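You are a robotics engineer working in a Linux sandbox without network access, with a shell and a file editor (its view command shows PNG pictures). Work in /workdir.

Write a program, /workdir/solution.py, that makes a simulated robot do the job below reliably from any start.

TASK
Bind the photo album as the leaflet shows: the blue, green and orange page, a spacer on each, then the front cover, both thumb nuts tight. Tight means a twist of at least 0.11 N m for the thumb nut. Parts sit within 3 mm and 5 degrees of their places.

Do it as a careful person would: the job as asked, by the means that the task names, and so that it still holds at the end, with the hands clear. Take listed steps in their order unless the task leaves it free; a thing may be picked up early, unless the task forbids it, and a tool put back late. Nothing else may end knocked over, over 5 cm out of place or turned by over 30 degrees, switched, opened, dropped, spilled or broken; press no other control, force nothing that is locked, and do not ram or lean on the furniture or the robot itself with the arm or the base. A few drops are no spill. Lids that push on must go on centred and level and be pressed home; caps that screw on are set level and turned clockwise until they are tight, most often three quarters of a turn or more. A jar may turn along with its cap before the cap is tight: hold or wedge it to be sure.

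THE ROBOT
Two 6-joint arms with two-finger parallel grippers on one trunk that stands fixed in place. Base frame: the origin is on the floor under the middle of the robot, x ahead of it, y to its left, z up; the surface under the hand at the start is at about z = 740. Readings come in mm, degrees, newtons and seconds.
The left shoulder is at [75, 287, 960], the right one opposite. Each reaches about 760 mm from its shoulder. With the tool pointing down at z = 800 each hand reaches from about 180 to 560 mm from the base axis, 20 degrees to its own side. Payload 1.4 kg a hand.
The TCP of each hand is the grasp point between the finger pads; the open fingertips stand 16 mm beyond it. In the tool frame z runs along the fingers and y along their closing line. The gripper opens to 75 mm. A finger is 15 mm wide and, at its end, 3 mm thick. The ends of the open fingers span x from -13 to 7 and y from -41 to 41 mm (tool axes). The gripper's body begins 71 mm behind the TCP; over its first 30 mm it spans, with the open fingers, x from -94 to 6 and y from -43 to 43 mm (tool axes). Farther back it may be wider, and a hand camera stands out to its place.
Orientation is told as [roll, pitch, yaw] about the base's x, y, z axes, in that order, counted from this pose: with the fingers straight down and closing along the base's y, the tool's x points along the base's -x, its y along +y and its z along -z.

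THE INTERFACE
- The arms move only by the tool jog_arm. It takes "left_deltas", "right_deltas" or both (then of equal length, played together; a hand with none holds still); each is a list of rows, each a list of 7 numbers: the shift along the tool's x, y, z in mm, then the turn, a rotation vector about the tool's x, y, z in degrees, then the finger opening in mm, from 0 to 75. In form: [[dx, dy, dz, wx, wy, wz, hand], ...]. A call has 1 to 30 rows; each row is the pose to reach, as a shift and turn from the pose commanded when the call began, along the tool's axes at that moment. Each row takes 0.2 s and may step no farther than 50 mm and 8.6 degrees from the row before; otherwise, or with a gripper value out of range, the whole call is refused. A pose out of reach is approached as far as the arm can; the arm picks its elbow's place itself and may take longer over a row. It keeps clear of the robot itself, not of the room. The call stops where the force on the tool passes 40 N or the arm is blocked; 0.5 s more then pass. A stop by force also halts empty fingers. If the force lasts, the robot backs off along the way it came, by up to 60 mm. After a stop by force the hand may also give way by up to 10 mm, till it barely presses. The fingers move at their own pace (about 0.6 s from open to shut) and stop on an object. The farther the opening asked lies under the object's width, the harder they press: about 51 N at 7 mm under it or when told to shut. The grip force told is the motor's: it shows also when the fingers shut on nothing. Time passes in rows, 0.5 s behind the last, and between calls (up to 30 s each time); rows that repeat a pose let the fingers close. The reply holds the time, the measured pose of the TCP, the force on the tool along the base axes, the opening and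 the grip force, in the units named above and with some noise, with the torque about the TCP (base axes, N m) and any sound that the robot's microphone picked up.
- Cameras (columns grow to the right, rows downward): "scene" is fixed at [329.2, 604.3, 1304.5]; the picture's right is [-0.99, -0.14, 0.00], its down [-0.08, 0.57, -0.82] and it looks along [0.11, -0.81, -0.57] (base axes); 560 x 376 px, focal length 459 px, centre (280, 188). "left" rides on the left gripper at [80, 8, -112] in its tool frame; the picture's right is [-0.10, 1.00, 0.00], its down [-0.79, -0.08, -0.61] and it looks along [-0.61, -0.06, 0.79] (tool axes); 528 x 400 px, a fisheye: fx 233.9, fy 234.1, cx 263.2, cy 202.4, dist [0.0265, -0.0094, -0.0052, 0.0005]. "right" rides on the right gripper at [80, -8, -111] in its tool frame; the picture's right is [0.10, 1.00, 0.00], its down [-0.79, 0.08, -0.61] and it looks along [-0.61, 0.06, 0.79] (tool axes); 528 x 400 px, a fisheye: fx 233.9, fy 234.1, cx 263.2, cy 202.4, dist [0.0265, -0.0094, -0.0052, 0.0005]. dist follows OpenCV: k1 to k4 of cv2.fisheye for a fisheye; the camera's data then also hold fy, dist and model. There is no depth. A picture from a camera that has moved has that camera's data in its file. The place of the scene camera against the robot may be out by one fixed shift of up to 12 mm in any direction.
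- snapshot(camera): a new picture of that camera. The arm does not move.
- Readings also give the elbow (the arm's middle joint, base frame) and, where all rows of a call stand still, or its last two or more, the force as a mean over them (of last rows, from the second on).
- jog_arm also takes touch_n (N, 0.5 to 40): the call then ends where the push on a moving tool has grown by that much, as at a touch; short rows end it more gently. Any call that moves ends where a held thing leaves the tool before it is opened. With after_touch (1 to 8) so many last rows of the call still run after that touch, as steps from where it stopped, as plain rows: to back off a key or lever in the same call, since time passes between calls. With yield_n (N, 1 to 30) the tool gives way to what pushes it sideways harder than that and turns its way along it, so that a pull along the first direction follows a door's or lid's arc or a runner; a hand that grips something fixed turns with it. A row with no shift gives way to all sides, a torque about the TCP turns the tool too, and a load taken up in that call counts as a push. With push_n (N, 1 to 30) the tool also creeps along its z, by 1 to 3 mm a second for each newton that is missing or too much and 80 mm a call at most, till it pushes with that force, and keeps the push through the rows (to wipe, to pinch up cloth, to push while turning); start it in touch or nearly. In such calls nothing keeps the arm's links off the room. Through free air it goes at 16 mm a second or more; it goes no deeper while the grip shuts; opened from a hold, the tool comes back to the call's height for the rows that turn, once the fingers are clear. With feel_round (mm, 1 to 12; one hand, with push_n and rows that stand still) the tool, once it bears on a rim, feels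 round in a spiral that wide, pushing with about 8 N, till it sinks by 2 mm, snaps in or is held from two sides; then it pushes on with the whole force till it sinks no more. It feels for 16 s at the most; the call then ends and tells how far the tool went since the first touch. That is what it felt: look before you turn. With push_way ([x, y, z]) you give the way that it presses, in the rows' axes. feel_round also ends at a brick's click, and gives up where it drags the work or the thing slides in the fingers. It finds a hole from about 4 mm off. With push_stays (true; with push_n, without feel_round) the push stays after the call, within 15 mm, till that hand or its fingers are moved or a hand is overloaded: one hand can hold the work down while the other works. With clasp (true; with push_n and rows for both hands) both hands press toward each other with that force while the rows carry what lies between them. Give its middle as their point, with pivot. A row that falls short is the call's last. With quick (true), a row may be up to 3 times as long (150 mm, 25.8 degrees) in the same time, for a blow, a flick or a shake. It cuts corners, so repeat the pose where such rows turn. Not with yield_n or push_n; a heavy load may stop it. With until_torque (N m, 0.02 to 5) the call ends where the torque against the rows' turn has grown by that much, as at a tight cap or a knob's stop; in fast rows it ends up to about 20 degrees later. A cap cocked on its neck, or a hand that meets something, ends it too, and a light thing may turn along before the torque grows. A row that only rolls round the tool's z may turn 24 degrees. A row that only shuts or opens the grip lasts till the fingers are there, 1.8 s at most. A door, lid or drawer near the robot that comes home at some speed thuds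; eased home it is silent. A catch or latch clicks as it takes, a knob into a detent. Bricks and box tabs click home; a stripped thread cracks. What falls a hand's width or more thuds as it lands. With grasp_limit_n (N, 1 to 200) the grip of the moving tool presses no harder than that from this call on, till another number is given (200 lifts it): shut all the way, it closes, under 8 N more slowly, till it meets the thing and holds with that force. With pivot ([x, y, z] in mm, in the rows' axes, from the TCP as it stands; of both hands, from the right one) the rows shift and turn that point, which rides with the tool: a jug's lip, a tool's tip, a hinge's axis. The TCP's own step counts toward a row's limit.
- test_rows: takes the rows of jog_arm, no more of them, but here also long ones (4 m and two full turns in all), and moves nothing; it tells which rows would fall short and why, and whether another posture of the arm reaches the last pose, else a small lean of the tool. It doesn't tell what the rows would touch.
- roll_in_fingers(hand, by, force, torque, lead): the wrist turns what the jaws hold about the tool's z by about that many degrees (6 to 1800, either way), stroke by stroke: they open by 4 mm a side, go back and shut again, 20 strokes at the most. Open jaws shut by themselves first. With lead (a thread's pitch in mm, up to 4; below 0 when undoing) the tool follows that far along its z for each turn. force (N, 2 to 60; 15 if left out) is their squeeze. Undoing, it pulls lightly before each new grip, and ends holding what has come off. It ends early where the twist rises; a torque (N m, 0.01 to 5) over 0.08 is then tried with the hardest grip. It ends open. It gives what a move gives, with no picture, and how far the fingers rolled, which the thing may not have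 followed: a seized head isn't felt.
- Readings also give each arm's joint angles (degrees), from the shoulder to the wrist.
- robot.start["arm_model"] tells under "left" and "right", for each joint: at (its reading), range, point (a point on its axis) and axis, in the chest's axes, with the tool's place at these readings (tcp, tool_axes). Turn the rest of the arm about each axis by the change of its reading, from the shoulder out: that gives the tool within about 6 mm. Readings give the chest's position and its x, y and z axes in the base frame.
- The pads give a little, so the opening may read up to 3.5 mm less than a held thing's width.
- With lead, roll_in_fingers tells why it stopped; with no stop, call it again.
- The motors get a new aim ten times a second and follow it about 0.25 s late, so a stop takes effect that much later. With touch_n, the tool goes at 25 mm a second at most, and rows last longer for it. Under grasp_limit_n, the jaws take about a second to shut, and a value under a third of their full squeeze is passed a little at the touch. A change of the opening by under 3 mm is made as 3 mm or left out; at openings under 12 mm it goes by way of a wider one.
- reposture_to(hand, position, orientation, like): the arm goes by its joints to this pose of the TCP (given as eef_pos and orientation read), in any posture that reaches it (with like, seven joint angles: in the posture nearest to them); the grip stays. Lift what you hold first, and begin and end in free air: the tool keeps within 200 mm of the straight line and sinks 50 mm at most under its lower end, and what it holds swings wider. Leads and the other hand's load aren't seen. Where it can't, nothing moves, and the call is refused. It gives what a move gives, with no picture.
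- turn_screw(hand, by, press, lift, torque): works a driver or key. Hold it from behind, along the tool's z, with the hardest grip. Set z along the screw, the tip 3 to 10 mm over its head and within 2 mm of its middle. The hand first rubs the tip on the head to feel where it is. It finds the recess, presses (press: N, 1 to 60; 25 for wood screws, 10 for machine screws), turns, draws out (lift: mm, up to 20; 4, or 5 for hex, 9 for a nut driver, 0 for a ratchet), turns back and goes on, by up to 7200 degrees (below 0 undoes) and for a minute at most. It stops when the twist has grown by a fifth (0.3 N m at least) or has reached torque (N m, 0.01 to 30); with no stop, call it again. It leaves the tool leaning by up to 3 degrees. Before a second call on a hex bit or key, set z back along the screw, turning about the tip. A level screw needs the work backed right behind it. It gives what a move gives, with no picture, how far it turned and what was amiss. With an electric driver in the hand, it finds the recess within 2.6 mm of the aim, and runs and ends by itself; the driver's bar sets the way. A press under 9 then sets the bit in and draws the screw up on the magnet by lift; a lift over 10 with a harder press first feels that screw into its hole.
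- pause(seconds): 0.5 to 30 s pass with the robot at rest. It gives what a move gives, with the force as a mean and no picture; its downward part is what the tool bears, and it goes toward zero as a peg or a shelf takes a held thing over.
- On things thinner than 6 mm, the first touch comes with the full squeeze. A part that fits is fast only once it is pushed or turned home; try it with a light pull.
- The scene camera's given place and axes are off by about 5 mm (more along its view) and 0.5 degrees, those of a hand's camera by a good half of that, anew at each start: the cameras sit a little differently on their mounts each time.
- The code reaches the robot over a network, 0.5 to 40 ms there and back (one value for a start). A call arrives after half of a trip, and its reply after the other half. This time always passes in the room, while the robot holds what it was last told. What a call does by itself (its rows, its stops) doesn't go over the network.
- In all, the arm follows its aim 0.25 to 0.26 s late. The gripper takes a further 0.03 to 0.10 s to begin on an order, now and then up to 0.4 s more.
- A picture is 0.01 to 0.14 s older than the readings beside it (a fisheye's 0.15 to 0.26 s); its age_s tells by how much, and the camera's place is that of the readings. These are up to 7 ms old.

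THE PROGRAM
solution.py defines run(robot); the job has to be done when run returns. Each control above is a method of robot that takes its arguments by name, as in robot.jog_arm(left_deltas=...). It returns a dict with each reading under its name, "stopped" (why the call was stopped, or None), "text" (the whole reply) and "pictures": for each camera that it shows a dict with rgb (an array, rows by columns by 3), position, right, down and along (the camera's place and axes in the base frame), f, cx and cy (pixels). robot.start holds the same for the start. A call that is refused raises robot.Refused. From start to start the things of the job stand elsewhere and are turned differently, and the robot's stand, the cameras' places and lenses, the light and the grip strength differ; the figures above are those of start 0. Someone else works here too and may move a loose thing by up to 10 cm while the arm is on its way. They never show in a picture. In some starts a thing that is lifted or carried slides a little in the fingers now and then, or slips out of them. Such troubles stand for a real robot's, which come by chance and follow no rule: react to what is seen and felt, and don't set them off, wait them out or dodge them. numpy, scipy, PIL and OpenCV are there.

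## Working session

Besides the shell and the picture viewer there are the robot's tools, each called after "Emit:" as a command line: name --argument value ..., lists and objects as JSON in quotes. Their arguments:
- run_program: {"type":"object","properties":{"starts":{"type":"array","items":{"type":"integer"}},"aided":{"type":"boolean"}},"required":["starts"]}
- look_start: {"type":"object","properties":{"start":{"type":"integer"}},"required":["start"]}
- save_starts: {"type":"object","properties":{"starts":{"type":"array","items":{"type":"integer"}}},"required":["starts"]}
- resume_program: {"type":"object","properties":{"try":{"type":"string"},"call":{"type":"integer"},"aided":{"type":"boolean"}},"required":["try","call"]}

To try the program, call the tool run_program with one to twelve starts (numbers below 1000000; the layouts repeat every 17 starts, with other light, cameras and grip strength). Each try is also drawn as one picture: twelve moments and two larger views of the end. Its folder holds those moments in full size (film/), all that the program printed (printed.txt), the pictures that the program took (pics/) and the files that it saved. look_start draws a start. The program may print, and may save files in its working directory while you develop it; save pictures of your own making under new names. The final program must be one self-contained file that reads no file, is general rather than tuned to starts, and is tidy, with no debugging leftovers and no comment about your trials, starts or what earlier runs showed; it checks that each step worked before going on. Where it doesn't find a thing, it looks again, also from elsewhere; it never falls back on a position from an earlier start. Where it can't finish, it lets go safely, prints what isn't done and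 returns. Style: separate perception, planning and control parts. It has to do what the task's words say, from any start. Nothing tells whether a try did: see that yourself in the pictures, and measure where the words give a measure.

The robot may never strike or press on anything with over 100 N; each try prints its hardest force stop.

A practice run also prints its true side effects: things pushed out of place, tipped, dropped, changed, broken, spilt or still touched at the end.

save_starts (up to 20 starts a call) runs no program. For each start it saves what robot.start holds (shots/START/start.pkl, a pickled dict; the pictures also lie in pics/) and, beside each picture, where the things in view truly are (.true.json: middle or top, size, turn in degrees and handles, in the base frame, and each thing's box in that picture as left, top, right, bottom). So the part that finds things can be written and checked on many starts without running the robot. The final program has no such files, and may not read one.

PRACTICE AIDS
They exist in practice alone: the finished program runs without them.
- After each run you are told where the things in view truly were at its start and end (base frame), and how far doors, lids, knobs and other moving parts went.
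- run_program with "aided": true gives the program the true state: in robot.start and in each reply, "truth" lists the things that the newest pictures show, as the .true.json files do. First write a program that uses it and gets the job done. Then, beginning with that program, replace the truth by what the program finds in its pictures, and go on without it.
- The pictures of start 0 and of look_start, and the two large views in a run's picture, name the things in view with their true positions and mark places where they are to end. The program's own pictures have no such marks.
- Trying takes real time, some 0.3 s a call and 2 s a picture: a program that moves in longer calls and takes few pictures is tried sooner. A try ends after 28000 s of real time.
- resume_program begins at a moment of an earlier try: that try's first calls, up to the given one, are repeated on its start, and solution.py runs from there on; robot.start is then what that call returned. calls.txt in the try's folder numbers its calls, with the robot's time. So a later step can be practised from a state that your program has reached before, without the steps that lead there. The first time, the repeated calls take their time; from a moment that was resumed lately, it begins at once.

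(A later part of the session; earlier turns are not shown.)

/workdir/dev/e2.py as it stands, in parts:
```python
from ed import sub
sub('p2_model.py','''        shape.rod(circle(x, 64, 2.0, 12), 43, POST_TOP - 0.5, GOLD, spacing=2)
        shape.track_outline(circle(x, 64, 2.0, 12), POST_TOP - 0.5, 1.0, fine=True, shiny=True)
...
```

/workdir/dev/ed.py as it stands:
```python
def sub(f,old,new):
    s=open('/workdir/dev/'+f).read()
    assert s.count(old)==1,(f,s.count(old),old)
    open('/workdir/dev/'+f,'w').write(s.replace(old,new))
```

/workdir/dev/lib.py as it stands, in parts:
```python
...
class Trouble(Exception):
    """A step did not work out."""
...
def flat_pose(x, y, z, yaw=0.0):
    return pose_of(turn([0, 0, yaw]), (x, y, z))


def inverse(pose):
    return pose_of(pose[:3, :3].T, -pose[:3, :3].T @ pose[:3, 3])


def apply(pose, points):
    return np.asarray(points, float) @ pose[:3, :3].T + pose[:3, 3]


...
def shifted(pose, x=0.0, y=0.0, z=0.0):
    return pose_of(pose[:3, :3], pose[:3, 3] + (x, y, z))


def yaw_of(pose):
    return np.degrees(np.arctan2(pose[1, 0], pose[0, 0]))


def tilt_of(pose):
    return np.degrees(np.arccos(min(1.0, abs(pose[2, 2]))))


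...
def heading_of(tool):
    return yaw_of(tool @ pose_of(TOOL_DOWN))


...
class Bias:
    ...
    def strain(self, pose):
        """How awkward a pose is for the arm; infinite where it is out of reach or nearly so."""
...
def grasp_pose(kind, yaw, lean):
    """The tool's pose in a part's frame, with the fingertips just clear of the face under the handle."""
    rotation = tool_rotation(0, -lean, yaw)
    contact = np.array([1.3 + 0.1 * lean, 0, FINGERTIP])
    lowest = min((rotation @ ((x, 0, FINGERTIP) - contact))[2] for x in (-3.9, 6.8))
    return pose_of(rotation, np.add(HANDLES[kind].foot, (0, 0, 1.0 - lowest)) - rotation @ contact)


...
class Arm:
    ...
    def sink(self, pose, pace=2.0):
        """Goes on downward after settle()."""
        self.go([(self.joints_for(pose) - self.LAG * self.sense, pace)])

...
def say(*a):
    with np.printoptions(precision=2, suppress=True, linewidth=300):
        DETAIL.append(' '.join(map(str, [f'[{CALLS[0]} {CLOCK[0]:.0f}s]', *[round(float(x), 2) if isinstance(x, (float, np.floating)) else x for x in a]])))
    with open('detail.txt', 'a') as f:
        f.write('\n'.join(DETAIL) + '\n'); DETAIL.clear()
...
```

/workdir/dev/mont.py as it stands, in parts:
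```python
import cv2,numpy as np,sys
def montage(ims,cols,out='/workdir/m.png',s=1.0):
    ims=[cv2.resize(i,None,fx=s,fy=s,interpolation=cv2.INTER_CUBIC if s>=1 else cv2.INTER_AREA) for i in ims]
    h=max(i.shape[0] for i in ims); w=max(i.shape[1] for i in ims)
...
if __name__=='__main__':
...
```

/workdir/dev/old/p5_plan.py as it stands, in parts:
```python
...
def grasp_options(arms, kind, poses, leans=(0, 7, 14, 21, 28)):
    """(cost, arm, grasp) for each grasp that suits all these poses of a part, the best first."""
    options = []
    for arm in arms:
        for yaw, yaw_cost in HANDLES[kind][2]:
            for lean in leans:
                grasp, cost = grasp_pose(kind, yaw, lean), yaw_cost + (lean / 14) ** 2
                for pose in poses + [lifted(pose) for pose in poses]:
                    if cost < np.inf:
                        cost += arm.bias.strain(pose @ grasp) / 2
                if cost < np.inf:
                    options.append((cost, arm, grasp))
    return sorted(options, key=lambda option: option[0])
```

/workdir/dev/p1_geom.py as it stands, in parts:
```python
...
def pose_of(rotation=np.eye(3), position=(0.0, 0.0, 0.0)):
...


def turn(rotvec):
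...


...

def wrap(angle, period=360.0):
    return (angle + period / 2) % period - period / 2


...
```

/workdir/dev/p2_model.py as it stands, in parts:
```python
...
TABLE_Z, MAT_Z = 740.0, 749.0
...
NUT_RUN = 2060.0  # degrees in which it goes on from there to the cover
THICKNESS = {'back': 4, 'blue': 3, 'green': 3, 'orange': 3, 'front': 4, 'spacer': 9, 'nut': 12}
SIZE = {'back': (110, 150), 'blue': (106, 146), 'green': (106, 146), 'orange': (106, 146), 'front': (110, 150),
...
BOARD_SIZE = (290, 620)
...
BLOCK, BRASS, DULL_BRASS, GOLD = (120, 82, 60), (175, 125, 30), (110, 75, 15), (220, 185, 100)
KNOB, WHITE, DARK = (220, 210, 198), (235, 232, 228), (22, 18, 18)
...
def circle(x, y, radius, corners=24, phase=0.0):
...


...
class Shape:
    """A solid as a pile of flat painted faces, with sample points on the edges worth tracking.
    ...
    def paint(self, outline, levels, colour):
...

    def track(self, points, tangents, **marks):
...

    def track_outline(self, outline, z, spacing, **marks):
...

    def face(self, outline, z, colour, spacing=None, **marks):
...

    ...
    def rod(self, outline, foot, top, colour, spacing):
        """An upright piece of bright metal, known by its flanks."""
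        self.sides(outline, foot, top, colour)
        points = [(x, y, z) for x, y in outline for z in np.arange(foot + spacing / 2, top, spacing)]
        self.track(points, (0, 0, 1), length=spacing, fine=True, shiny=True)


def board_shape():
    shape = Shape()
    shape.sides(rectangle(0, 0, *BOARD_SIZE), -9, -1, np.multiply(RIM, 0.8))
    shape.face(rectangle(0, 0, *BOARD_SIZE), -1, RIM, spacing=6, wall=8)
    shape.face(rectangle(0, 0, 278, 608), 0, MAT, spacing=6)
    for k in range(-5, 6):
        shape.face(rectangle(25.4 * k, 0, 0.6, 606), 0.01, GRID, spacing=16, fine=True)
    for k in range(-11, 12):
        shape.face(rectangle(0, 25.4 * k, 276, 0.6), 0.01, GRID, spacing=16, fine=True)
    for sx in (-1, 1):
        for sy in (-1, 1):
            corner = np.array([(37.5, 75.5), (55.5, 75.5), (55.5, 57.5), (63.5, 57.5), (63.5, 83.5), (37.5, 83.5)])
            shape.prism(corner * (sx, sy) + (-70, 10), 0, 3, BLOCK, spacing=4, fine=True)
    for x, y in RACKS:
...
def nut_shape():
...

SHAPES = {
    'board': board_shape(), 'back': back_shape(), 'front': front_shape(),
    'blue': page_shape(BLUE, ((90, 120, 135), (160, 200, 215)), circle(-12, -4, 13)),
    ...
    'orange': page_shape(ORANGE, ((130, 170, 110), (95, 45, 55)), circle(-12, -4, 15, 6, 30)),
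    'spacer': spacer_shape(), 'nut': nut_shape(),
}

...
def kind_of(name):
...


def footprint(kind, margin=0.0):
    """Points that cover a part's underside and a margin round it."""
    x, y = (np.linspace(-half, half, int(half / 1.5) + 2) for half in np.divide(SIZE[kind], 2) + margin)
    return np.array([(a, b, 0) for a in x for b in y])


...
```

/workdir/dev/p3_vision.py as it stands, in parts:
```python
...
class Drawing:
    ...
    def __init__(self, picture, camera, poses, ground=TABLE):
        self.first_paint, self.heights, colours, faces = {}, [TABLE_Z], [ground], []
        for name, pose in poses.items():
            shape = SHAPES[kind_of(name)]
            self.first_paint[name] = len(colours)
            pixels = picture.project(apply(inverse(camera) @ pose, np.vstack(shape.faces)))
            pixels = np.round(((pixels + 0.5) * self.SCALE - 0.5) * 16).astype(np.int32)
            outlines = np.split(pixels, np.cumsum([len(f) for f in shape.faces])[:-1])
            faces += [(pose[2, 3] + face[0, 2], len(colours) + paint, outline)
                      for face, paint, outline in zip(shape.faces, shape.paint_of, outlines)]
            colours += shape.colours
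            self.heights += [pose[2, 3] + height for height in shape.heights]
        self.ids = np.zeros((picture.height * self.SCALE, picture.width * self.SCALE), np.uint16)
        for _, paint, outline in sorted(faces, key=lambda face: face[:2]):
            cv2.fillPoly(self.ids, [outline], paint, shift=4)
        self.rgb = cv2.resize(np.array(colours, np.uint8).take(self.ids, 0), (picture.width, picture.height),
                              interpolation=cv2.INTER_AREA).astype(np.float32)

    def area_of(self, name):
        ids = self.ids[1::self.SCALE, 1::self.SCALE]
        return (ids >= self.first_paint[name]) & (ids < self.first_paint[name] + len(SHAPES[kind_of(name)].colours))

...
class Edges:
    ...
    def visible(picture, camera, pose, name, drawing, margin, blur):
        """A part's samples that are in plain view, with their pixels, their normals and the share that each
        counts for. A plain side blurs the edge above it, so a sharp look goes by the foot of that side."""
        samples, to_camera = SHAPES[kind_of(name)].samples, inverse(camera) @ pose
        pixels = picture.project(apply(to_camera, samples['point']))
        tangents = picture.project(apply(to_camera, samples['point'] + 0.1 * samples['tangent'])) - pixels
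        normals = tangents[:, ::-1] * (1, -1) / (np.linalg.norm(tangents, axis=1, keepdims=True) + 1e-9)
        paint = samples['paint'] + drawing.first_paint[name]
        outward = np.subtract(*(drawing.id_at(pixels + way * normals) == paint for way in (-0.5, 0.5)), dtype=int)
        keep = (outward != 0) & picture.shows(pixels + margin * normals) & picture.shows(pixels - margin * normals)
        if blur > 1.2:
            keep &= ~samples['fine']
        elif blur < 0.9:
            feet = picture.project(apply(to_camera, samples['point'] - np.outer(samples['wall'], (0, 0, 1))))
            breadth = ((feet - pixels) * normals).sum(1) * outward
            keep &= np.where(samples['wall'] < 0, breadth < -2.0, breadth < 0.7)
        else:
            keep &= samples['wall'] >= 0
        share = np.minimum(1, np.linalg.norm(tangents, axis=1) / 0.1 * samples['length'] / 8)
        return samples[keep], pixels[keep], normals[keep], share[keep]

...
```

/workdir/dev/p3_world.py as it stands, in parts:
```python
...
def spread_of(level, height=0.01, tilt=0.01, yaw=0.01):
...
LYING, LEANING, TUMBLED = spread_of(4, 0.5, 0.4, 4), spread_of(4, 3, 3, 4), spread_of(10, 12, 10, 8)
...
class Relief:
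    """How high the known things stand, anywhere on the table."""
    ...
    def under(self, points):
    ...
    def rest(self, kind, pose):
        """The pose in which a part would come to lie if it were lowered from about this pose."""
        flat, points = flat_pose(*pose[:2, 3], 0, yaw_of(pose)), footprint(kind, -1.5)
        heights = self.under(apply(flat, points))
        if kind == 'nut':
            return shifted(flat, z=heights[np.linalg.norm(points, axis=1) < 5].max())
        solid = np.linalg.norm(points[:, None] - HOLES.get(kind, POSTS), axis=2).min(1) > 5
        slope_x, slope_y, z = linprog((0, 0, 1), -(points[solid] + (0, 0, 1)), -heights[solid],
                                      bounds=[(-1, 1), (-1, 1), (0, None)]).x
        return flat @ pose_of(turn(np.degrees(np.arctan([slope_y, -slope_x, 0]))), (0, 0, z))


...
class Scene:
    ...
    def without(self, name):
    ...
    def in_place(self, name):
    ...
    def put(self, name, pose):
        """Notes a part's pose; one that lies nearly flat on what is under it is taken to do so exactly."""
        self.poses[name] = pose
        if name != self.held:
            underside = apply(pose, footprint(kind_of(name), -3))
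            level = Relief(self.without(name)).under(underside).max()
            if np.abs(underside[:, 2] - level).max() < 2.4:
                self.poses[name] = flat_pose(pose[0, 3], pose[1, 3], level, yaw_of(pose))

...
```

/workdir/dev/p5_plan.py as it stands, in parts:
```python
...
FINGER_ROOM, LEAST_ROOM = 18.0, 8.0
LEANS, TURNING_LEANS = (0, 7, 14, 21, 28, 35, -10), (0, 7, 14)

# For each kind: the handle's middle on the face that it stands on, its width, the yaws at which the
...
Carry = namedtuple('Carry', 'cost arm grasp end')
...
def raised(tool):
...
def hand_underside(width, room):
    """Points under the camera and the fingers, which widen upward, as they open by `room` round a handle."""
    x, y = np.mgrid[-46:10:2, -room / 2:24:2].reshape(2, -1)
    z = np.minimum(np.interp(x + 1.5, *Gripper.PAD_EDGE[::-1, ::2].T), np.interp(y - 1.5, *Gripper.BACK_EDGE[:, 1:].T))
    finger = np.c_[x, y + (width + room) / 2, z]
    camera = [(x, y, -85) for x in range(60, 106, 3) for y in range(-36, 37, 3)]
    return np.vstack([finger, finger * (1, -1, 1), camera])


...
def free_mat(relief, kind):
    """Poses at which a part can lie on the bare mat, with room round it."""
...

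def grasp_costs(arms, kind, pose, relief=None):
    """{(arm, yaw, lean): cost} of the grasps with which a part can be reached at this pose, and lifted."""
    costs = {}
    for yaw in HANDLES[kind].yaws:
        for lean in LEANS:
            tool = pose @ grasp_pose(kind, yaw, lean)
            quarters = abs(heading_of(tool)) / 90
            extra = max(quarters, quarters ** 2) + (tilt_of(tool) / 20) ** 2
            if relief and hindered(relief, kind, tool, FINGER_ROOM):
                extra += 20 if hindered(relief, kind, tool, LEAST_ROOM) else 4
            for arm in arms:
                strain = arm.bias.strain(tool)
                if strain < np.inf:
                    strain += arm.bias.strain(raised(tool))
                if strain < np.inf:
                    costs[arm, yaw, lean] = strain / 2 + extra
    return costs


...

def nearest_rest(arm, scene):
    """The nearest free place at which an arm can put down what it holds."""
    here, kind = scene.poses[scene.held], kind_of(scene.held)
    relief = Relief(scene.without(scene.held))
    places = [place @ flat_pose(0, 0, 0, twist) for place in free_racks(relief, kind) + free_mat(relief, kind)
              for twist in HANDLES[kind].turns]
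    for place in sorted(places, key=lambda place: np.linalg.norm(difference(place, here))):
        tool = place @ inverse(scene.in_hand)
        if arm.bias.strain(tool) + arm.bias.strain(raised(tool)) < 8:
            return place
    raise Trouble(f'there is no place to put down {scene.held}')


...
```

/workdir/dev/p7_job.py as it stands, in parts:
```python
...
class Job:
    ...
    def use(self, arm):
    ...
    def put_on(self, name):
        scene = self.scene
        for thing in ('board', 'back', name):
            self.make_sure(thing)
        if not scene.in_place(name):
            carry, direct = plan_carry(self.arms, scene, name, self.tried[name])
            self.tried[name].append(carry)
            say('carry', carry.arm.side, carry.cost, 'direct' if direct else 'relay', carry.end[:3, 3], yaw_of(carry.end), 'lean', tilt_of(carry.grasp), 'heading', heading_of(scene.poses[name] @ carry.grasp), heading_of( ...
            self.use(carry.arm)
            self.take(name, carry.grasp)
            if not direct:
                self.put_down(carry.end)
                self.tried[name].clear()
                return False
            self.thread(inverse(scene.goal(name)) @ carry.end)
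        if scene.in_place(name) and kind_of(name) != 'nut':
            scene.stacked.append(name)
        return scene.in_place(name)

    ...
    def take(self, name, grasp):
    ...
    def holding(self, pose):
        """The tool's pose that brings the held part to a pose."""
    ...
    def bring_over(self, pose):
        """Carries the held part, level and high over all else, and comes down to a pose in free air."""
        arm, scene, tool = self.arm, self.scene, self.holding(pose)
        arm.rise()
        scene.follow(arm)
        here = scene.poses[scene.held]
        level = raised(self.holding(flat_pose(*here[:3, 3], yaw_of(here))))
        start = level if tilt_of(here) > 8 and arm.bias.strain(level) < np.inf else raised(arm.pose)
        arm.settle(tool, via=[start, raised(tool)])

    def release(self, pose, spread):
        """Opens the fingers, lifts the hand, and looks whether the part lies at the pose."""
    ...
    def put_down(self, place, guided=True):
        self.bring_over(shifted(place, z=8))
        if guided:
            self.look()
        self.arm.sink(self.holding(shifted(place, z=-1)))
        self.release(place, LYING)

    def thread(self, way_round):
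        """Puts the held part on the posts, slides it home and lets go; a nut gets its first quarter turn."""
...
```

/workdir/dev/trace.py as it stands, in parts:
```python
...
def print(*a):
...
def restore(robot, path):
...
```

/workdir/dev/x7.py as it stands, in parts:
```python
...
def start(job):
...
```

View /workdir/m.png

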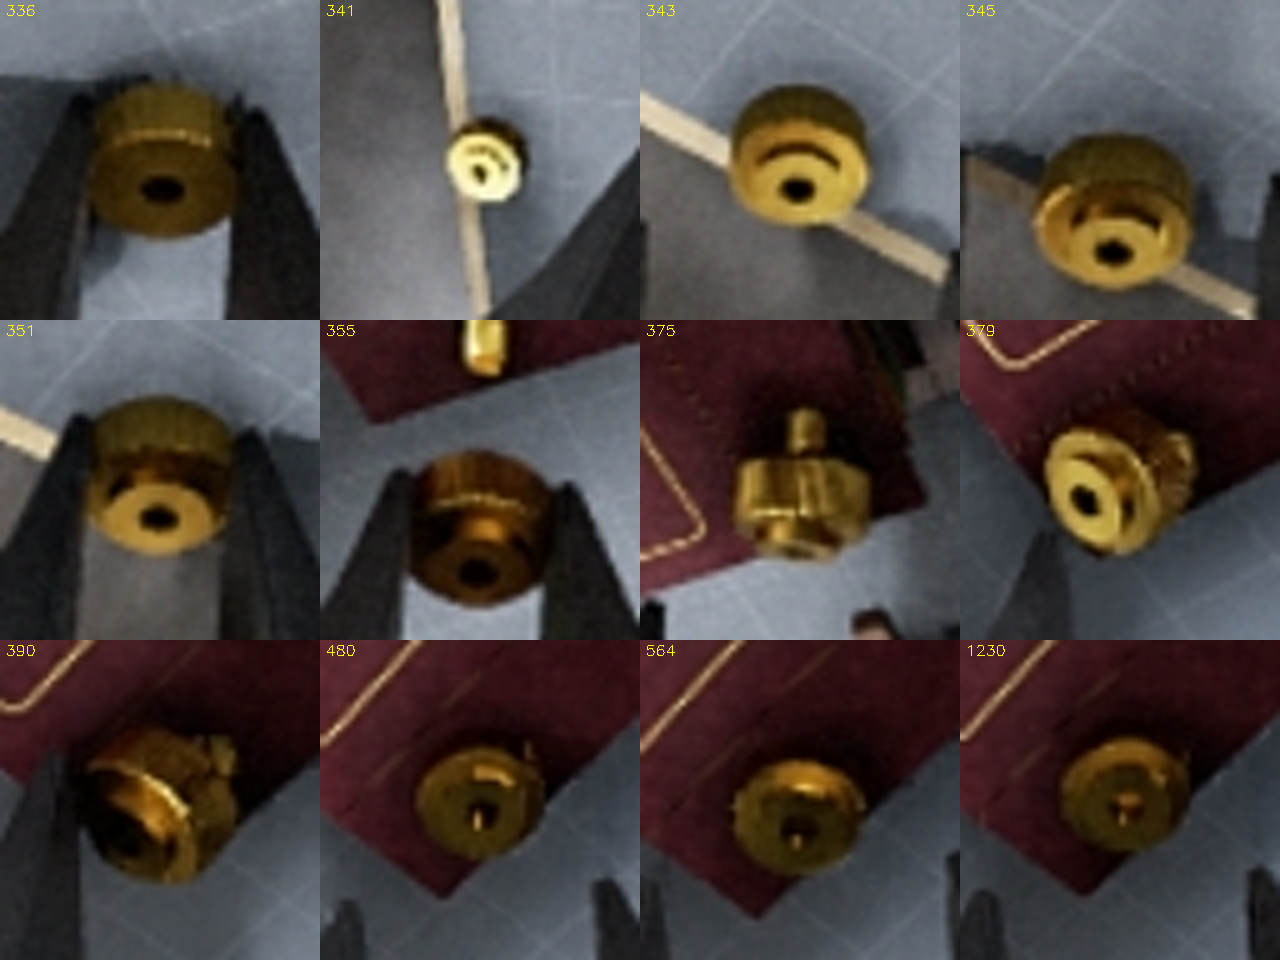

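```bash
cd /workdir; ls -la --time-style=full-iso runs/034_start5*/calls.txt runs/033_start42[4-7]/calls.txt runs/032*/calls.txt runs/031*/calls.txt runs/030*/calls.txt | awk '{print $7,$9}' | cut -c1-8,19-; echo; grep -H -E "nut[12].*(left the|nowhere)" runs/*/printed.txt | cut -c1-150; cp solution.py dev/old/v25/solution_final.py; cat dev/load.py; python - <<'E'
import pickle,glob
s=pickle.load(open(sorted(glob.glob('/workdir/shots/*/start.pkl'))[0],'rb'))
for k in ('left','right'): print(s['arm_model'][k]['range'], s['arm_model'][k]['at'])
E
```

```text
00:00:00 runs/031_start420/calls.txt
00:00:00 runs/031_start422/calls.txt
00:00:00 runs/032_start422/calls.txt
00:00:00 runs/033_start424/calls.txt
00:00:00 runs/033_start425/calls.txt
00:00:00 runs/033_start426/calls.txt
00:00:00 runs/033_start427/calls.txt
00:00:00 runs/034_start500/calls.txt
00:00:00 runs/034_start501/calls.txt
00:00:00 runs/034_start502/calls.txt
00:00:00 runs/034_start503/calls.txt
00:00:00 runs/034_start504/calls.txt
00:00:00 runs/034_start505/calls.txt
00:00:00 runs/034_start506/calls.txt
00:00:00 runs/034_start507/calls.txt
00:00:00 runs/034_start508/calls.txt
00:00:00 runs/034_start509/calls.txt
00:00:00 runs/034_start510/calls.txt
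00:00:00 runs/034_start511/calls.txt

runs/021_start204/printed.txt:[329 735s] Trying to put on nut2: the right arm stopped in row 6 (right hand): the held thing left the tool; the command
runs/021_start218/printed.txt:[367 806s] Trying to put on nut2: the right arm stopped in row 6 (right hand): the held thing left the tool; the command
runs/023_start403/printed.txt:Trying to put on nut2: the right arm stopped in row 20 (right hand): the held thing left the tool; the commanded pose is
runs/023_start405/printed.txt:Trying to put on nut1: the left arm stopped in row 7 (left hand): the held thing left the tool; the commanded pose is no
runs/029_start413/printed.txt:[230 512s] Trying to put on nut1: the right arm stopped in row 9 (right hand): the held thing left the tool; the command
runs/034_start509/printed.txt:Trying to put on nut1: the right arm stopped in row 10 (right hand): the held thing left the tool; the commanded pose is
runs/034_start509/printed.txt:Trying to put on nut2: the right arm stopped in row 11 (right hand): the held thing left the tool; the commanded pose is
import glob,sys,types
sys.path.insert(0,'/workdir/dev')
src=''.join(open(f).read() for f in sorted(glob.glob('/workdir/dev/p[0-9]_*.py')))
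open('/workdir/dev/lib.py','w').write(src+'\n\n'+open('/workdir/dev/trace.py').read())
from lib import *
from mont import montage
import pickle,time
np.set_printoptions(precision=2,suppress=True,linewidth=170)
def overlay(fit,s=2):
    im=cv2.resize(fit.picture.rgb[...,::-1].astype(np.uint8),None,fx=s,fy=s,interpolation=cv2.INTER_CUBIC)
    h=cv2.resize(fit.picture.hidden,None,fx=s,fy=s,interpolation=cv2.INTER_NEAREST)
    cs,_=cv2.findContours(h,cv2.RETR_LIST,cv2.CHAIN_APPROX_NONE); cv2.drawContours(im,cs,-1,(255,255,0),1)
    for u,m in zip(fit.edges.pixels,fit.miss):
        c=(0,255,0) if abs(m)<0.5 else (0,255,255) if abs(m)<1 else (0,0,255)
        cv2.circle(im,tuple(np.round(((u+.5)*s-.5)*16).astype(int)),16,c,-1,cv2.LINE_AA,4)
    return im
def crude_mask(pic,op=75):
    d=(75-op)*0.78
    cv2.fillPoly(pic.hidden,[np.array([(90+d,275),(192+d,160),(214+d,160),(214+d,270),(312-d,275),(312-d,160),(336-d,160),(430-d,275),(440,400),(90,400)]).astype(np.int32)],1)
def ortho(pic,cam,pose,x0,x1,y0,y1,z,res):
    X,Y=np.meshgrid(np.arange(x1,x0,-res),np.arange(y1,y0,-res),indexing='ij')
    u=pic.project(apply(inverse(cam)@pose,np.stack([X,Y,X*0+z],-1))).astype(np.float32)
    return cv2.remap(pic.rgb[...,::-1].astype(np.uint8),u[...,0],u[...,1],cv2.INTER_CUBIC)
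def ticks(im,x0,x1,y0,y1,res,every=10):
    im=im.copy()
    for x in np.arange(np.ceil(x0/every)*every,x1,every):
        for y in np.arange(np.ceil(y0/every)*every,y1,every):
            cv2.drawMarker(im,(round((y1-y)/res),round((x1-x)/res)),(255,0,255) if x==0 or y==0 else (255,255,0),cv2.MARKER_CROSS,4)
    return im
[[-148.0, 173.0], [-88.0, 118.0], [0.0, 0.0], [2.0, 175.0], [-88.0, 88.0], [2.0, 178.0], [-118.0, 118.0]] [41.83, 13.25, 0.0, 81.41, 85.03, 90.37, 41.9]
[[-148.0, 173.0], [-88.0, 118.0], [0.0, 0.0], [2.0, 175.0], [-88.0, 88.0], [2.0, 178.0], [-118.0, 118.0]] [13.63, 9.98, 0.0, 97.61, 72.07, 89.61, 13.69]ls: cannot access 'runs/030*/calls.txt': No such file or directory
```

```bash
cd /workdir/dev; grep -n "# dev" p*.py | cut -c1-190; cat main.py; cat mont.py; cat see.py; cat ed.py
```

```text
p3_world.py:133:        note_candidate(name, fit, spread, fit.support(name)[1] + pattern, gain)  # dev
p3_world.py:229:            say('SLID', slip)  # dev
p3_world.py:250:            say('found', name, pose[:3, 3], yaw_of(pose), tilt_of(pose), 'moved', difference(pose, self.poses[name]))  # dev
p3_world.py:271:            report_look(self, arm, fit, spreads, needed, unseen, count, support)  # dev
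p6_arm.py:42:        trace('snapshot', self, None)  # dev
p6_arm.py:67:            trace('jog', self, reply, rows=len(rows))  # dev
p6_arm.py:122:        say('    settled', drift, 'sag', self.sag, self.force)  # dev
p7_job.py:33:            checkpoint(self, len(steps))  # dev
p7_job.py:43:            say('=====', what)  # dev
p7_job.py:143:        say('calibration', share, difference(arm.gripper.mount, arm.gripper.told_mount))  # dev
p7_job.py:180:            say('carry', carry.arm.side, carry.cost, 'direct' if direct else 'relay', carry.end[:3, 3], yaw_of(carry.end), 'lean', tilt_of(carry.grasp), 'heading', heading_of(s
p7_job.py:202:                say('grasp miss', miss)  # dev
p7_job.py:216:        say('closed', arm.opening)  # dev
p7_job.py:269:        say('placed', hole_misses(kind_of(name), scene.poses[name], scene.goal(name)).ravel())  # dev
p7_job.py:278:            say('slide', slide)  # dev
p7_job.py:286:                say('holes', misses.ravel(), 'slid', difference(scene.in_hand, scene.as_gripped))  # dev
p7_job.py:291:            say('in', hole_misses(kind_of(name), scene.poses[name], target(tips)).ravel())  # dev
p7_job.py:308:                say('in after wiggle', hole_misses(kind_of(name), scene.poses[name], shifted(pose, z=4)).ravel())  # dev
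p7_job.py:317:        say('TUG', difference(scene.poses[scene.held], before), self.arm.force)  # dev
p7_job.py:330:            say('down', wanted, hole_misses(kind_of(name), scene.poses[name], target(0)).ravel(), arm.force)  # dev
p7_job.py:337:                say('CAUGHT', catches, hole_misses(kind_of(name), scene.poses[name], target(0)).ravel())  # dev
p7_job.py:355:        say('turning', turning.arm.side, turning.lean, turning.first, turning.last)  # dev
p7_job.py:364:        say('nut', tight, self.turned[name], hole_misses('nut', scene.poses[name], scene.goal(name)).ravel())  # dev
p7_job.py:375:                say('stroke', resists, heading_of(arm.pose), arm.opening, arm.twist, truth_of('nut'))  # dev
p7_job.py:397:                say('tight', np.array(idle), np.array(twists))  # dev
p7_job.py:401:        say('loose', np.array(idle), np.array(twists))  # dev
_run = run
def run(robot):
    try:
        _run(robot)
    except Exception:
        say(traceback.format_exc()); raise
    finally:
        dump()
import cv2,numpy as np,sys
def montage(ims,cols,out='/workdir/m.png',s=1.0):
    ims=[cv2.resize(i,None,fx=s,fy=s,interpolation=cv2.INTER_CUBIC if s>=1 else cv2.INTER_AREA) for i in ims]
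    h=max(i.shape[0] for i in ims); w=max(i.shape[1] for i in ims)
    ims=[cv2.copyMakeBorder(i,0,h-i.shape[0],0,w-i.shape[1],cv2.BORDER_CONSTANT) for i in ims]
    while len(ims)%cols: ims.append(np.zeros_like(ims[0]))
    cv2.imwrite(out,np.vstack([np.hstack(ims[i:i+cols]) for i in range(0,len(ims),cols)]))
if __name__=='__main__':
    montage([cv2.imread(f) for f in sys.argv[3:]],int(sys.argv[1]),s=float(sys.argv[2]))
# see.py RUN cols scale call call ...   (pictures by my call numbers)
import sys,glob,pickle,json,cv2,numpy as np
sys.path.insert(0,'/workdir/dev')
from mont import montage
def pics(run):
    run=glob.glob(f'/workdir/runs/{run}*')[0] if not run.startswith('/') else run
    L=pickle.load(open(run+'/log.pkl','rb'))
    files=[f for f in sorted(glob.glob(run+'/pics/*.png'),key=lambda f:int(f.split('/')[-1].split('_')[0]))]
    calls=[e['call'] for e in L if e['tag']=='snapshot']
    return L,dict(zip(calls,files[len(files)-len(calls):]))
def data(f):
    d=json.load(open(f[:-4]+'.json')); d['rgb']=cv2.imread(f)[...,::-1]; return d
if __name__=='__main__':
    L,P=pics(sys.argv[1]); ims=[]
    for c in sys.argv[4:]:
        im=cv2.imread(P[int(c)])[20:330,50:480].copy(); cv2.putText(im,c,(5,15),0,0.5,(0,255,255),1); ims.append(im)
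    montage(ims,int(sys.argv[2]),s=float(sys.argv[3]))
def sub(f,old,new):
    s=open('/workdir/dev/'+f).read()
    assert s.count(old)==1,(f,s.count(old),old)
    open('/workdir/dev/'+f,'w').write(s.replace(old,new))
```

```bash
cd /workdir/dev; export OMP_NUM_THREADS=1 OPENBLAS_NUM_THREADS=1; ls ../runs/033_start424/*.pkl | tr '\n' ' '; cat > t82.py <<'E'
from load import *
import re
def job_at(run,k):
    fs=sorted(glob.glob(f'/workdir/runs/{run}/state*.pkl'),key=lambda f:int(re.findall(r'state(\d+)',f)[0]))
    return restore(None,fs[k])
if __name__=='__main__':
  for run in ('033_start424','033_start425','033_start426'):
    job,steps=job_at(run,-5); print(run,steps[0][0],job.scene.poses['board'][:3,3])
    b=job.scene.poses['board']
    for arm,spot in ((job.arms[1],(-70,-175)),(job.arms[1],(-70,-260)),(job.arms[0],(-70,150)),(job.arms[0],(-70,270))):
        p=b@flat_pose(*spot,0); out=[]
        for yaw in range(-120,121,30):
            ok=[l for l in range(-45,46,5) if arm.bias.strain(flat_pose(*p[:3,3],yaw)@grasp_pose('nut',0,l))<np.inf]
            out.append(f'{yaw}:{ok[0]}..{ok[-1]}' if ok else f'{yaw}:-')
        print(arm.side,p[:2,3].round(),' '.join(out))
E
python t82.py
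```

```text
../runs/033_start424/log.pkl ../runs/033_start424/state0.pkl ../runs/033_start424/state105.pkl ../runs/033_start424/state11.pkl ../runs/033_start424/state128.pkl ../runs/033_start424/state150.pkl ../runs/033_start424/state172.pkl ../runs/033_start424/state202.pkl ../runs/033_start424/state22.pkl ../runs/033_start424/state226.pkl ../runs/033_start424/state288.pkl ../runs/033_start424/state315.pkl ../runs/033_start424/state366.pkl ../runs/033_start424/state380.pkl ../runs/033_start424/state45.pkl ../runs/033_start424/state82.pkl [226 0s] 033_start424 tighten nut1 [369.74  12.91 749.  ]
[226 0s] right [ 293. -159.] -120:- -90:-45..0 -60:-45..45 -30:-45..35 0:-35..20 30:-30..35 60:-35..45 90:-45..45 120:-45..35
[226 0s] right [ 290. -244.] -120:-45..-25 -90:-45..25 -60:-45..45 -30:-45..35 0:-35..20 30:-40..35 60:-45..45 90:-45..45 120:-45..15
[226 0s] left [306. 166.] -120:-45..35 -90:-45..45 -60:-35..45 -30:-30..35 0:-35..20 30:-45..35 60:-45..45 90:-45..0 120:-
[226 0s] left [310. 285.] -120:-45..0 -90:-45..40 -60:-45..45 -30:-40..35 0:-40..20 30:-45..35 60:-45..45 90:-45..35 120:-45..-5
[237 0s] 033_start425 tighten nut1 [491.52 -86.23 749.  ]
[237 0s] right [ 423. -262.] -120:-45..-30 -90:-45..30 -60:-45..45 -30:-30..45 0:-25..45 30:-25..45 60:-35..45 90:-45..45 120:-45..10
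[237 0s] right [ 424. -347.] -120:-45..5 -90:-45..45 -60:-35..45 -30:-25..45 0:-25..45 30:-30..45 60:-45..45 90:-45..35 120:-45..-25
[237 0s] left [420.  63.] -120:-45..45 -90:-25..45 -60:-15..45 -30:-10..45 0:-15..45 30:-30..45 60:-45..40 90:-45..-25 120:-
[237 0s] left [419. 183.] -120:-45..25 -90:-45..45 -60:-30..45 -30:-20..45 0:-20..45 30:-30..45 60:-45..45 90:-45..15 120:-
[210 0s] 033_start426 tighten nut1 [434.59  21.17 749.  ]
[210 0s] right [ 366. -154.] -120:- -90:-45..0 -60:-45..45 -30:-45..45 0:-35..45 30:-30..45 60:-35..45 90:-45..45 120:-45..35
[210 0s] right [ 366. -239.] -120:-45..-30 -90:-45..25 -60:-45..45 -30:-45..45 0:-35..45 30:-35..45 60:-45..45 90:-45..45 120:-45..15
[210 0s] left [364. 171.] -120:-45..30 -90:-45..45 -60:-35..45 -30:-30..45 0:-30..45 30:-40..45 60:-45..45 90:-45..10 120:-
[210 0s] left [363. 291.] -120:-45..0 -90:-45..40 -60:-45..45 -30:-35..45 0:-30..45 30:-35..45 60:-45..45 90:-45..40 120:-45..-5
```

```bash
cd /workdir/dev; export OMP_NUM_THREADS=1 OPENBLAS_NUM_THREADS=1; for f in p*.py; do cmp $f old/v25/$f 2>/dev/null | head -1; done; python - <<'E'
import json,glob
f=sorted(glob.glob('/workdir/shots/*/pics/*right*.true.json')+glob.glob('/workdir/shots/*/*/*.true.json'))[0]
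d=json.load(open(f)); 
for t in (d if isinstance(d,list) else d.get('things',d)):
    if 'nut' in str(t): print(t)
E
cat > e3.py <<'E'
from ed import sub
sub('p1_geom.py','''def wrap(angle''','''def slant_of(pose):
    """How far a part is turned from upright, up to 180 degrees."""
    return np.degrees(np.arccos(np.clip(pose[2, 2], -1, 1)))


def wrap(angle''')
sub('p2_model.py','''        self.track(points, (0, 0, 1), length=spacing, fine=True, shiny=True)
''','''        self.track(points, (0, 0, 1), length=spacing, fine=True, shiny=True)

    def drum(self, radius, foot, top):
        """A round piece of brass that may be seen from any side."""
        outline = circle(0, 0, radius)
        self.face(outline, foot, BRASS, spacing=2.5, shiny=True)
        self.face(outline, top, BRASS, spacing=2.5, shiny=True)
        self.paint(outline, [(foot + top) / 2], DULL_BRASS)
        for a, b in zip(outline, np.roll(outline, -1, 0)):
            self.faces.append(np.array([(*a, (foot + top) / 2), (*a, top), (*b, top), (*b, foot), (*a, foot)]))
            self.paint_of.append(self.paint_of[-1])
        for z in (foot, top):
            self.track_outline(outline, z, 2.5, shiny=True)
        self.track([(x, y, z) for x, y in outline for z in np.arange(foot + 1.5, top, 3)], (0, 0, 1),
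                   length=1.5, shiny=True)
''')
sub('p2_model.py','''SHAPES = {
''','''def tumbled_nut_shape():
    shape = Shape()
    shape.drum(6, 0, 2.9)
    shape.drum(10, 3, 12)
    for z in (-0.02, 12.02):
        shape.face(circle(0, 0, 2.5), z, DARK, spacing=1.3, fine=True, shiny=True)
    return shape


SHAPES = {
''')
sub('p2_model.py',''''nut': nut_shape(),
''',''''nut': nut_shape(), 'tumbled nut': tumbled_nut_shape(),
''')
sub('p2_model.py','''def footprint(kind''','''def tumbled(pose):
    """Whether a part lies on its side or upside down, as only a nut comes to do."""
    return slant_of(pose) > 45


def shape_of(name, pose):
    return SHAPES['tumbled nut' if tumbled(pose) else kind_of(name)]


def tipped(slant):
    """The pose of a nut that is tipped from upright, in the frame of the spot on which it bears under its middle."""
    rotation = turn((0, slant, 0))
    lowest = min((rotation @ corner)[2] for corner in ((6, 0, 0), (10, 0, 3), (10, 0, 12)))
    return pose_of(rotation, (-(rotation @ NUT_MIDDLE)[0], 0, -lowest))


def footprint(kind''')
sub('p2_model.py','''THICKNESS = {''','''NUT_MIDDLE = (0, 0, 7.5)
NUT_BALANCE = (69, 117)  # slants at which it falls from upright to its side, and on to upside down
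THICKNESS = {''')
sub('p3_vision.py','''        self.first_paint, self.heights, colours, faces = {}, [TABLE_Z], [ground], []
        for name, pose in poses.items():
            shape = SHAPES[kind_of(name)]
            self.first_paint[name] = len(colours)
''','''        self.paints, self.heights, colours, faces = {}, [TABLE_Z], [ground], []
        for name, pose in poses.items():
            shape = shape_of(name, pose)
            self.paints[name] = range(len(colours), len(colours) + len(shape.colours))
            order = 0.01 * np.sign(pose[:3, 2] @ (camera - pose)[:3, 3]) if tumbled(pose) else 1
''')
sub('p3_vision.py','pose[2, 3] + face[0, 2], len','pose[2, 3] + order * face[0, 2], len')
sub('p3_vision.py','''(ids >= self.first_paint[name]) & (ids < self.first_paint[name] + len(SHAPES[kind_of(name)].colours))''','''(ids >= self.paints[name].start) & (ids < self.paints[name].stop)''')
sub('p3_vision.py','SHAPES[kind_of(name)].samples','shape_of(name, pose).samples')
sub('p3_vision.py','drawing.first_paint[name]','drawing.paints[name].start')
E
python e3.py; grep -n "first_paint" p*.py; grep -n -B3 -A12 "def spread_for" p3_world.py | head -30
```

```text
{'name': 'thumb nut', 'centre': [379.0, -365.0, 755.0], 'size': [20.0, 20.0, 12.0], 'yaw': -90.0, 'tilt': 0, 'foot_top_z': [749.0, 761.0], 'box': [73, 188, 82, 196]}
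{'name': 'thumb nut', 'centre': [439.0, -365.0, 755.0], 'size': [20.0, 20.0, 12.0], 'yaw': -90.0, 'tilt': 0, 'foot_top_z': [749.0, 761.0], 'box': [86, 208, 94, 215]}
21-}
22-
23-
24:def spread_for(name, spread):
25-    """A nut shows too little for its tilt or turn to be told, and its height only where a post holds it."""
26-    if kind_of(name) != 'nut':
27-        return spread
28-    return spread_of(0.3, 3) if spread is THREADED else spread_of(spread[0])
29-
30-
31-def confirmed(fit, name, sought=False):
32-    """Whether the picture bears out a part where the fit has put it."""
33-    proof = PROOFS[kind_of(name)]
34-    (count, support), (hue, pattern) = fit.support(name), fit.resemblance(name)
35-    if count < proof.count or (hue < 0.4 and name != 'back'):
36-        return False
```

```bash
cd /workdir/dev; export OMP_NUM_THREADS=1 OPENBLAS_NUM_THREADS=1; cat > e4.py <<'E'
from ed import sub
sub('p2_model.py','''def tumbled(pose):
    """Whether a part lies on its side or upside down, as only a nut comes to do."""
    return slant_of(pose) > 45
''','''def tumbled(name, pose):
    """Whether a part is a nut on its side or upside down."""
    return kind_of(name) == 'nut' and slant_of(pose) > 45
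''')
sub('p2_model.py',"if tumbled(pose) else","if tumbled(name, pose) else")
sub('p3_vision.py',"if tumbled(pose) else","if tumbled(name, pose) else")
sub('p2_model.py','''def footprint(kind''','''def spot_under(nut):
    """The level frame under a nut's middle, turned the way in which the nut is tipped."""
    way = nut[:, 2] if tilt_of(nut) > 8 else nut[:, 0]
    return flat_pose(*apply(nut, NUT_MIDDLE)[:2], 0, np.degrees(np.arctan2(way[1], way[0])))


def footprint(kind''')
sub('p3_world.py','''    """A nut shows too little for its tilt or turn to be told, and its height only where a post holds it."""''','''    """A nut shows too little for its tilt to be told, and its height only where a post holds it."""''')
sub('p3_world.py','else spread_of(spread[0])','else spread_of(spread[0], yaw=2 * spread[5])')
sub('p3_world.py','''        flat, points = flat_pose(*pose[:2, 3], 0, yaw_of(pose)), footprint(kind, -1.5)
        heights = self.under(apply(flat, points))
        if kind == 'nut':
            return shifted(flat, z=heights[np.linalg.norm(points, axis=1) < 5].max())
''','''        if kind == 'nut':
            spot = spot_under(pose)
            level = self.under(apply(spot, footprint(kind, -6))).max()
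            return shifted(spot, z=level) @ tipped(90 * np.digitize(slant_of(pose), NUT_BALANCE))
        flat, points = flat_pose(*pose[:2, 3], 0, yaw_of(pose)), footprint(kind, -1.5)
        heights = self.under(apply(flat, points))
''')
sub('p3_world.py','''        if name != self.held:
            underside''','''        if name != self.held and not tumbled(name, pose):
            underside''')
sub('p5_plan.py','''    return np.vstack([finger, finger * (1, -1, 1), camera])''','''    body = [(x, y, -64) for x in range(-96, -45, 3) for y in range(-45, 46, 3)]
    return np.vstack([finger, finger * (1, -1, 1), camera, body])''')
sub('p5_plan.py','"""Points under the camera and the fingers,','"""Points under the hand, its camera and the fingers,')
sub('p5_plan.py','''def grasp_costs(arms, kind, pose, relief=None):''','''def grasp_costs(arms, kind, pose, relief=None, leans=LEANS):''')
sub('p5_plan.py','''        for lean in LEANS:
            tool = pose''','''        for lean in leans:
            tool = pose''')
sub('p5_plan.py','''LEANS, TURNING_LEANS = (0, 7, 14, 21, 28, 35, -10), (0, 7, 14)
''','''LEANS, TURNING_LEANS, TIPPING_LEANS = (0, 7, 14, 21, 28, 35, -10), (0, 7, 14), (-36, 36)
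''')
sub('p5_plan.py','''def nearest_rest(arm, scene):''','''def tipping_costs(arms, relief, spot, leans):
    """The costs of the grasps at a nut's spot. Little is known beyond the board, so the hand is not to lean there."""
    costs = grasp_costs(arms, 'nut', spot, relief, leans)
    for arm, yaw, lean in costs:
        wrist = apply(inverse(relief.board) @ spot @ grasp_pose('nut', yaw, lean), (0, 0, -150))
        costs[arm, yaw, lean] += 20 * np.any(np.abs(wrist[:2]) > np.divide(BOARD_SIZE, 2) + 20)
    return costs


def plan_tipping(arms, scene, name):
    """A carry that tips a tumbled nut so far that it falls on towards upright: the hand takes it leaning one way
    and puts it down leaning the other. Where it lies too cramped for that, it is only brought to a roomy spot."""
    start, relief = scene.poses[name], Relief(scene.without(name))
    slant, roomy = slant_of(start), []
    for place in free_mat(relief, 'nut')[::12]:
        costs = tipping_costs(arms, relief, place, TIPPING_LEANS)
        off_middle = np.linalg.norm((inverse(relief.board) @ place)[:2, 3] / (40, 200))
        roomy += [(off_middle + sum(costs.get((arm, yaw, lean), np.inf) for lean in TIPPING_LEANS), arm, yaw, place)
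                  for arm, yaw, _ in costs]
    spot = shifted(spot_under(start), z=apply(start, NUT_MIDDLE)[2] - (7 if slant < 135 else 6))
    best = Carry(np.inf, None, None, None)
    for (arm, yaw, lean), cost in tipping_costs(arms, relief, spot, (*TIPPING_LEANS, -21, 0, 21)).items():
        ends = [end for end in roomy if end[1] is arm]
        if not ends or (slant < 135 and yaw % 180):
            continue
        end_cost, _, heading, place = min(ends, key=lambda end: end[0])
        grasp = inverse(start) @ spot @ grasp_pose('nut', yaw, lean)
        for end_lean in (*TIPPING_LEANS, lean):
            end = grasp_pose('nut', heading, end_lean) @ inverse(grasp)
            goes_over = slant_of(end) < slant - (68 if slant > 135 else 50)
            total = cost + end_cost + (0 if goes_over else 12 if end_lean == lean else np.inf)
            if total < best.cost:
                middle = (0, 0, apply(tipped(slant_of(end)), NUT_MIDDLE)[2])
                best = Carry(total, arm, grasp, place @ shifted(end, *middle - apply(end, NUT_MIDDLE)))
    if best.arm is None:
        raise Trouble(f'no hand can turn {name} over')
    return best


def nearest_rest(arm, scene):''')
sub('p5_plan.py','''        tool = place @ inverse(scene.in_hand)
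        if arm''','''        if tumbled(scene.held, here):
            place = place @ flat_pose(0, 0, 0, yaw_of(spot_under(here)) - yaw_of(place)) @ tipped(slant_of(here))
        tool = place @ inverse(scene.in_hand)
        if arm''')
sub('p7_job.py','''        if not scene.in_place(name):
            carry, direct''','''        if tumbled(name, scene.poses[name]):
            carry = plan_tipping(self.arms, scene, name)
            say('tipping', carry.arm.side, carry.cost, 'from', slant_of(scene.poses[name]), 'to', slant_of(carry.end), carry.end[:3, 3])  # dev
            self.use(carry.arm)
            self.take(name, carry.grasp)
            self.put_down(carry.end)
            return False
        if not scene.in_place(name):
            carry, direct''')
sub('p7_job.py','''        start = level if tilt_of(here) > 8 and arm.bias.strain(level) < np.inf else raised(arm.pose)
''','''        askew = tilt_of(here) > 8 and not tumbled(scene.held, here)
        start = level if askew and arm.bias.strain(level) < np.inf else raised(arm.pose)
''')
sub('p7_job.py','''        self.arm.sink(self.holding(shifted(place, z=-1)))
        self.release(place, LYING)
''','''        self.arm.sink(self.holding(shifted(place, z=-1)))
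        name = self.scene.held
        self.release(Relief(self.scene.without(name)).rest(kind_of(name), place), LYING)
''')
E
python e4.py; cat > t83.py <<'E'
from t82 import *
job,steps=job_at('033_start424',-6); sc=job.scene; print(steps[0][0])
b=sc.poses['board']
for (x,y,yaw,sl) in ((-105,-285,0,180),(-20,-300,0,180),(-20,-120,40,90),(-20,-120,130,90),(-20,-120,220,90),(-70,-85,0,180),(120,200,0,180),(0,120,10,90)):
    sc.poses['nut1']=b@flat_pose(x,y,0,yaw)@tipped(sl); t=time.time()
    c=plan_tipping(job.arms,sc,'nut1'); T0=sc.poses['nut1']@c.grasp; T1=c.end@c.grasp
    print((x,y,yaw,sl),c.arm.side,round(c.cost,1),'T0',T0[:3,3],round(tilt_of(T0)),round(heading_of(T0)),'T1',T1[:3,3],round(tilt_of(T1)),round(heading_of(T1)),'slant',round(slant_of(c.end)),(inverse(b)@c.end)[:3,3],round(time.time()-t,1))
E
python t83.py
```

```text
[202 0s] put on nut1
[202 0s] (-105, -285, 0, 180) right 13.8 T0 [ 251.17 -263.13  766.62] 36 -62 T1 [ 318.26 -135.61  768.91] 36 -32 slant 108 [ -48.82 -148.57   13.22] 4.5
[202 0s] (-20, -300, 0, 180) right 13.2 T0 [ 332.74 -285.86  766.62] 36 -2 T1 [ 318.26 -135.61  768.91] 36 -32 slant 108 [ -48.82 -148.57   13.22] 4.7
[202 0s] (-20, -120, 40, 90) right 22.3 T0 [ 346.05 -105.41  770.1 ] 0 38 T1 [ 310.17 -130.5   770.1 ] 0 -32 slant 90 [ -61.5  -141.25   10.  ] 4.3
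[202 0s] (-20, -120, 130, 90) right 11.6 T0 [ 343.55 -104.3   771.5 ] 21 -52 T1 [ 316.82 -134.7   767.39] 36 -32 slant 33 [ -51.46 -147.04    3.27] 4.5
[202 0s] (-20, -120, 220, 90) right 11.4 T0 [ 343.12 -107.69  771.5 ] 21 38 T1 [ 316.82 -134.7   767.39] 36 -32 slant 33 [ -51.46 -147.04    3.27] 4.5
[202 0s] (-70, -85, 0, 180) right 13.8 T0 [299.85 -75.73 764.91] 36 -62 T1 [ 301.8  -125.22  770.38] 36 -32 slant 108 [ -61.18 -141.43   13.22] 4.0
[202 0s] (120, 200, 0, 180) left 33.4 T0 [492.32 208.23 766.62] 36 -2 T1 [376.37 297.28 768.91] 36 58 slant 108 [ -6.43 281.18  13.22] 4.4
[202 0s] (0, 120, 10, 90) left 42.2 T0 [375.75 132.99 770.1 ] 0 8 T1 [371.27 289.19 770.1 ] 0 58 slant 90 [-13.75 268.5   10.  ] 4.2
```

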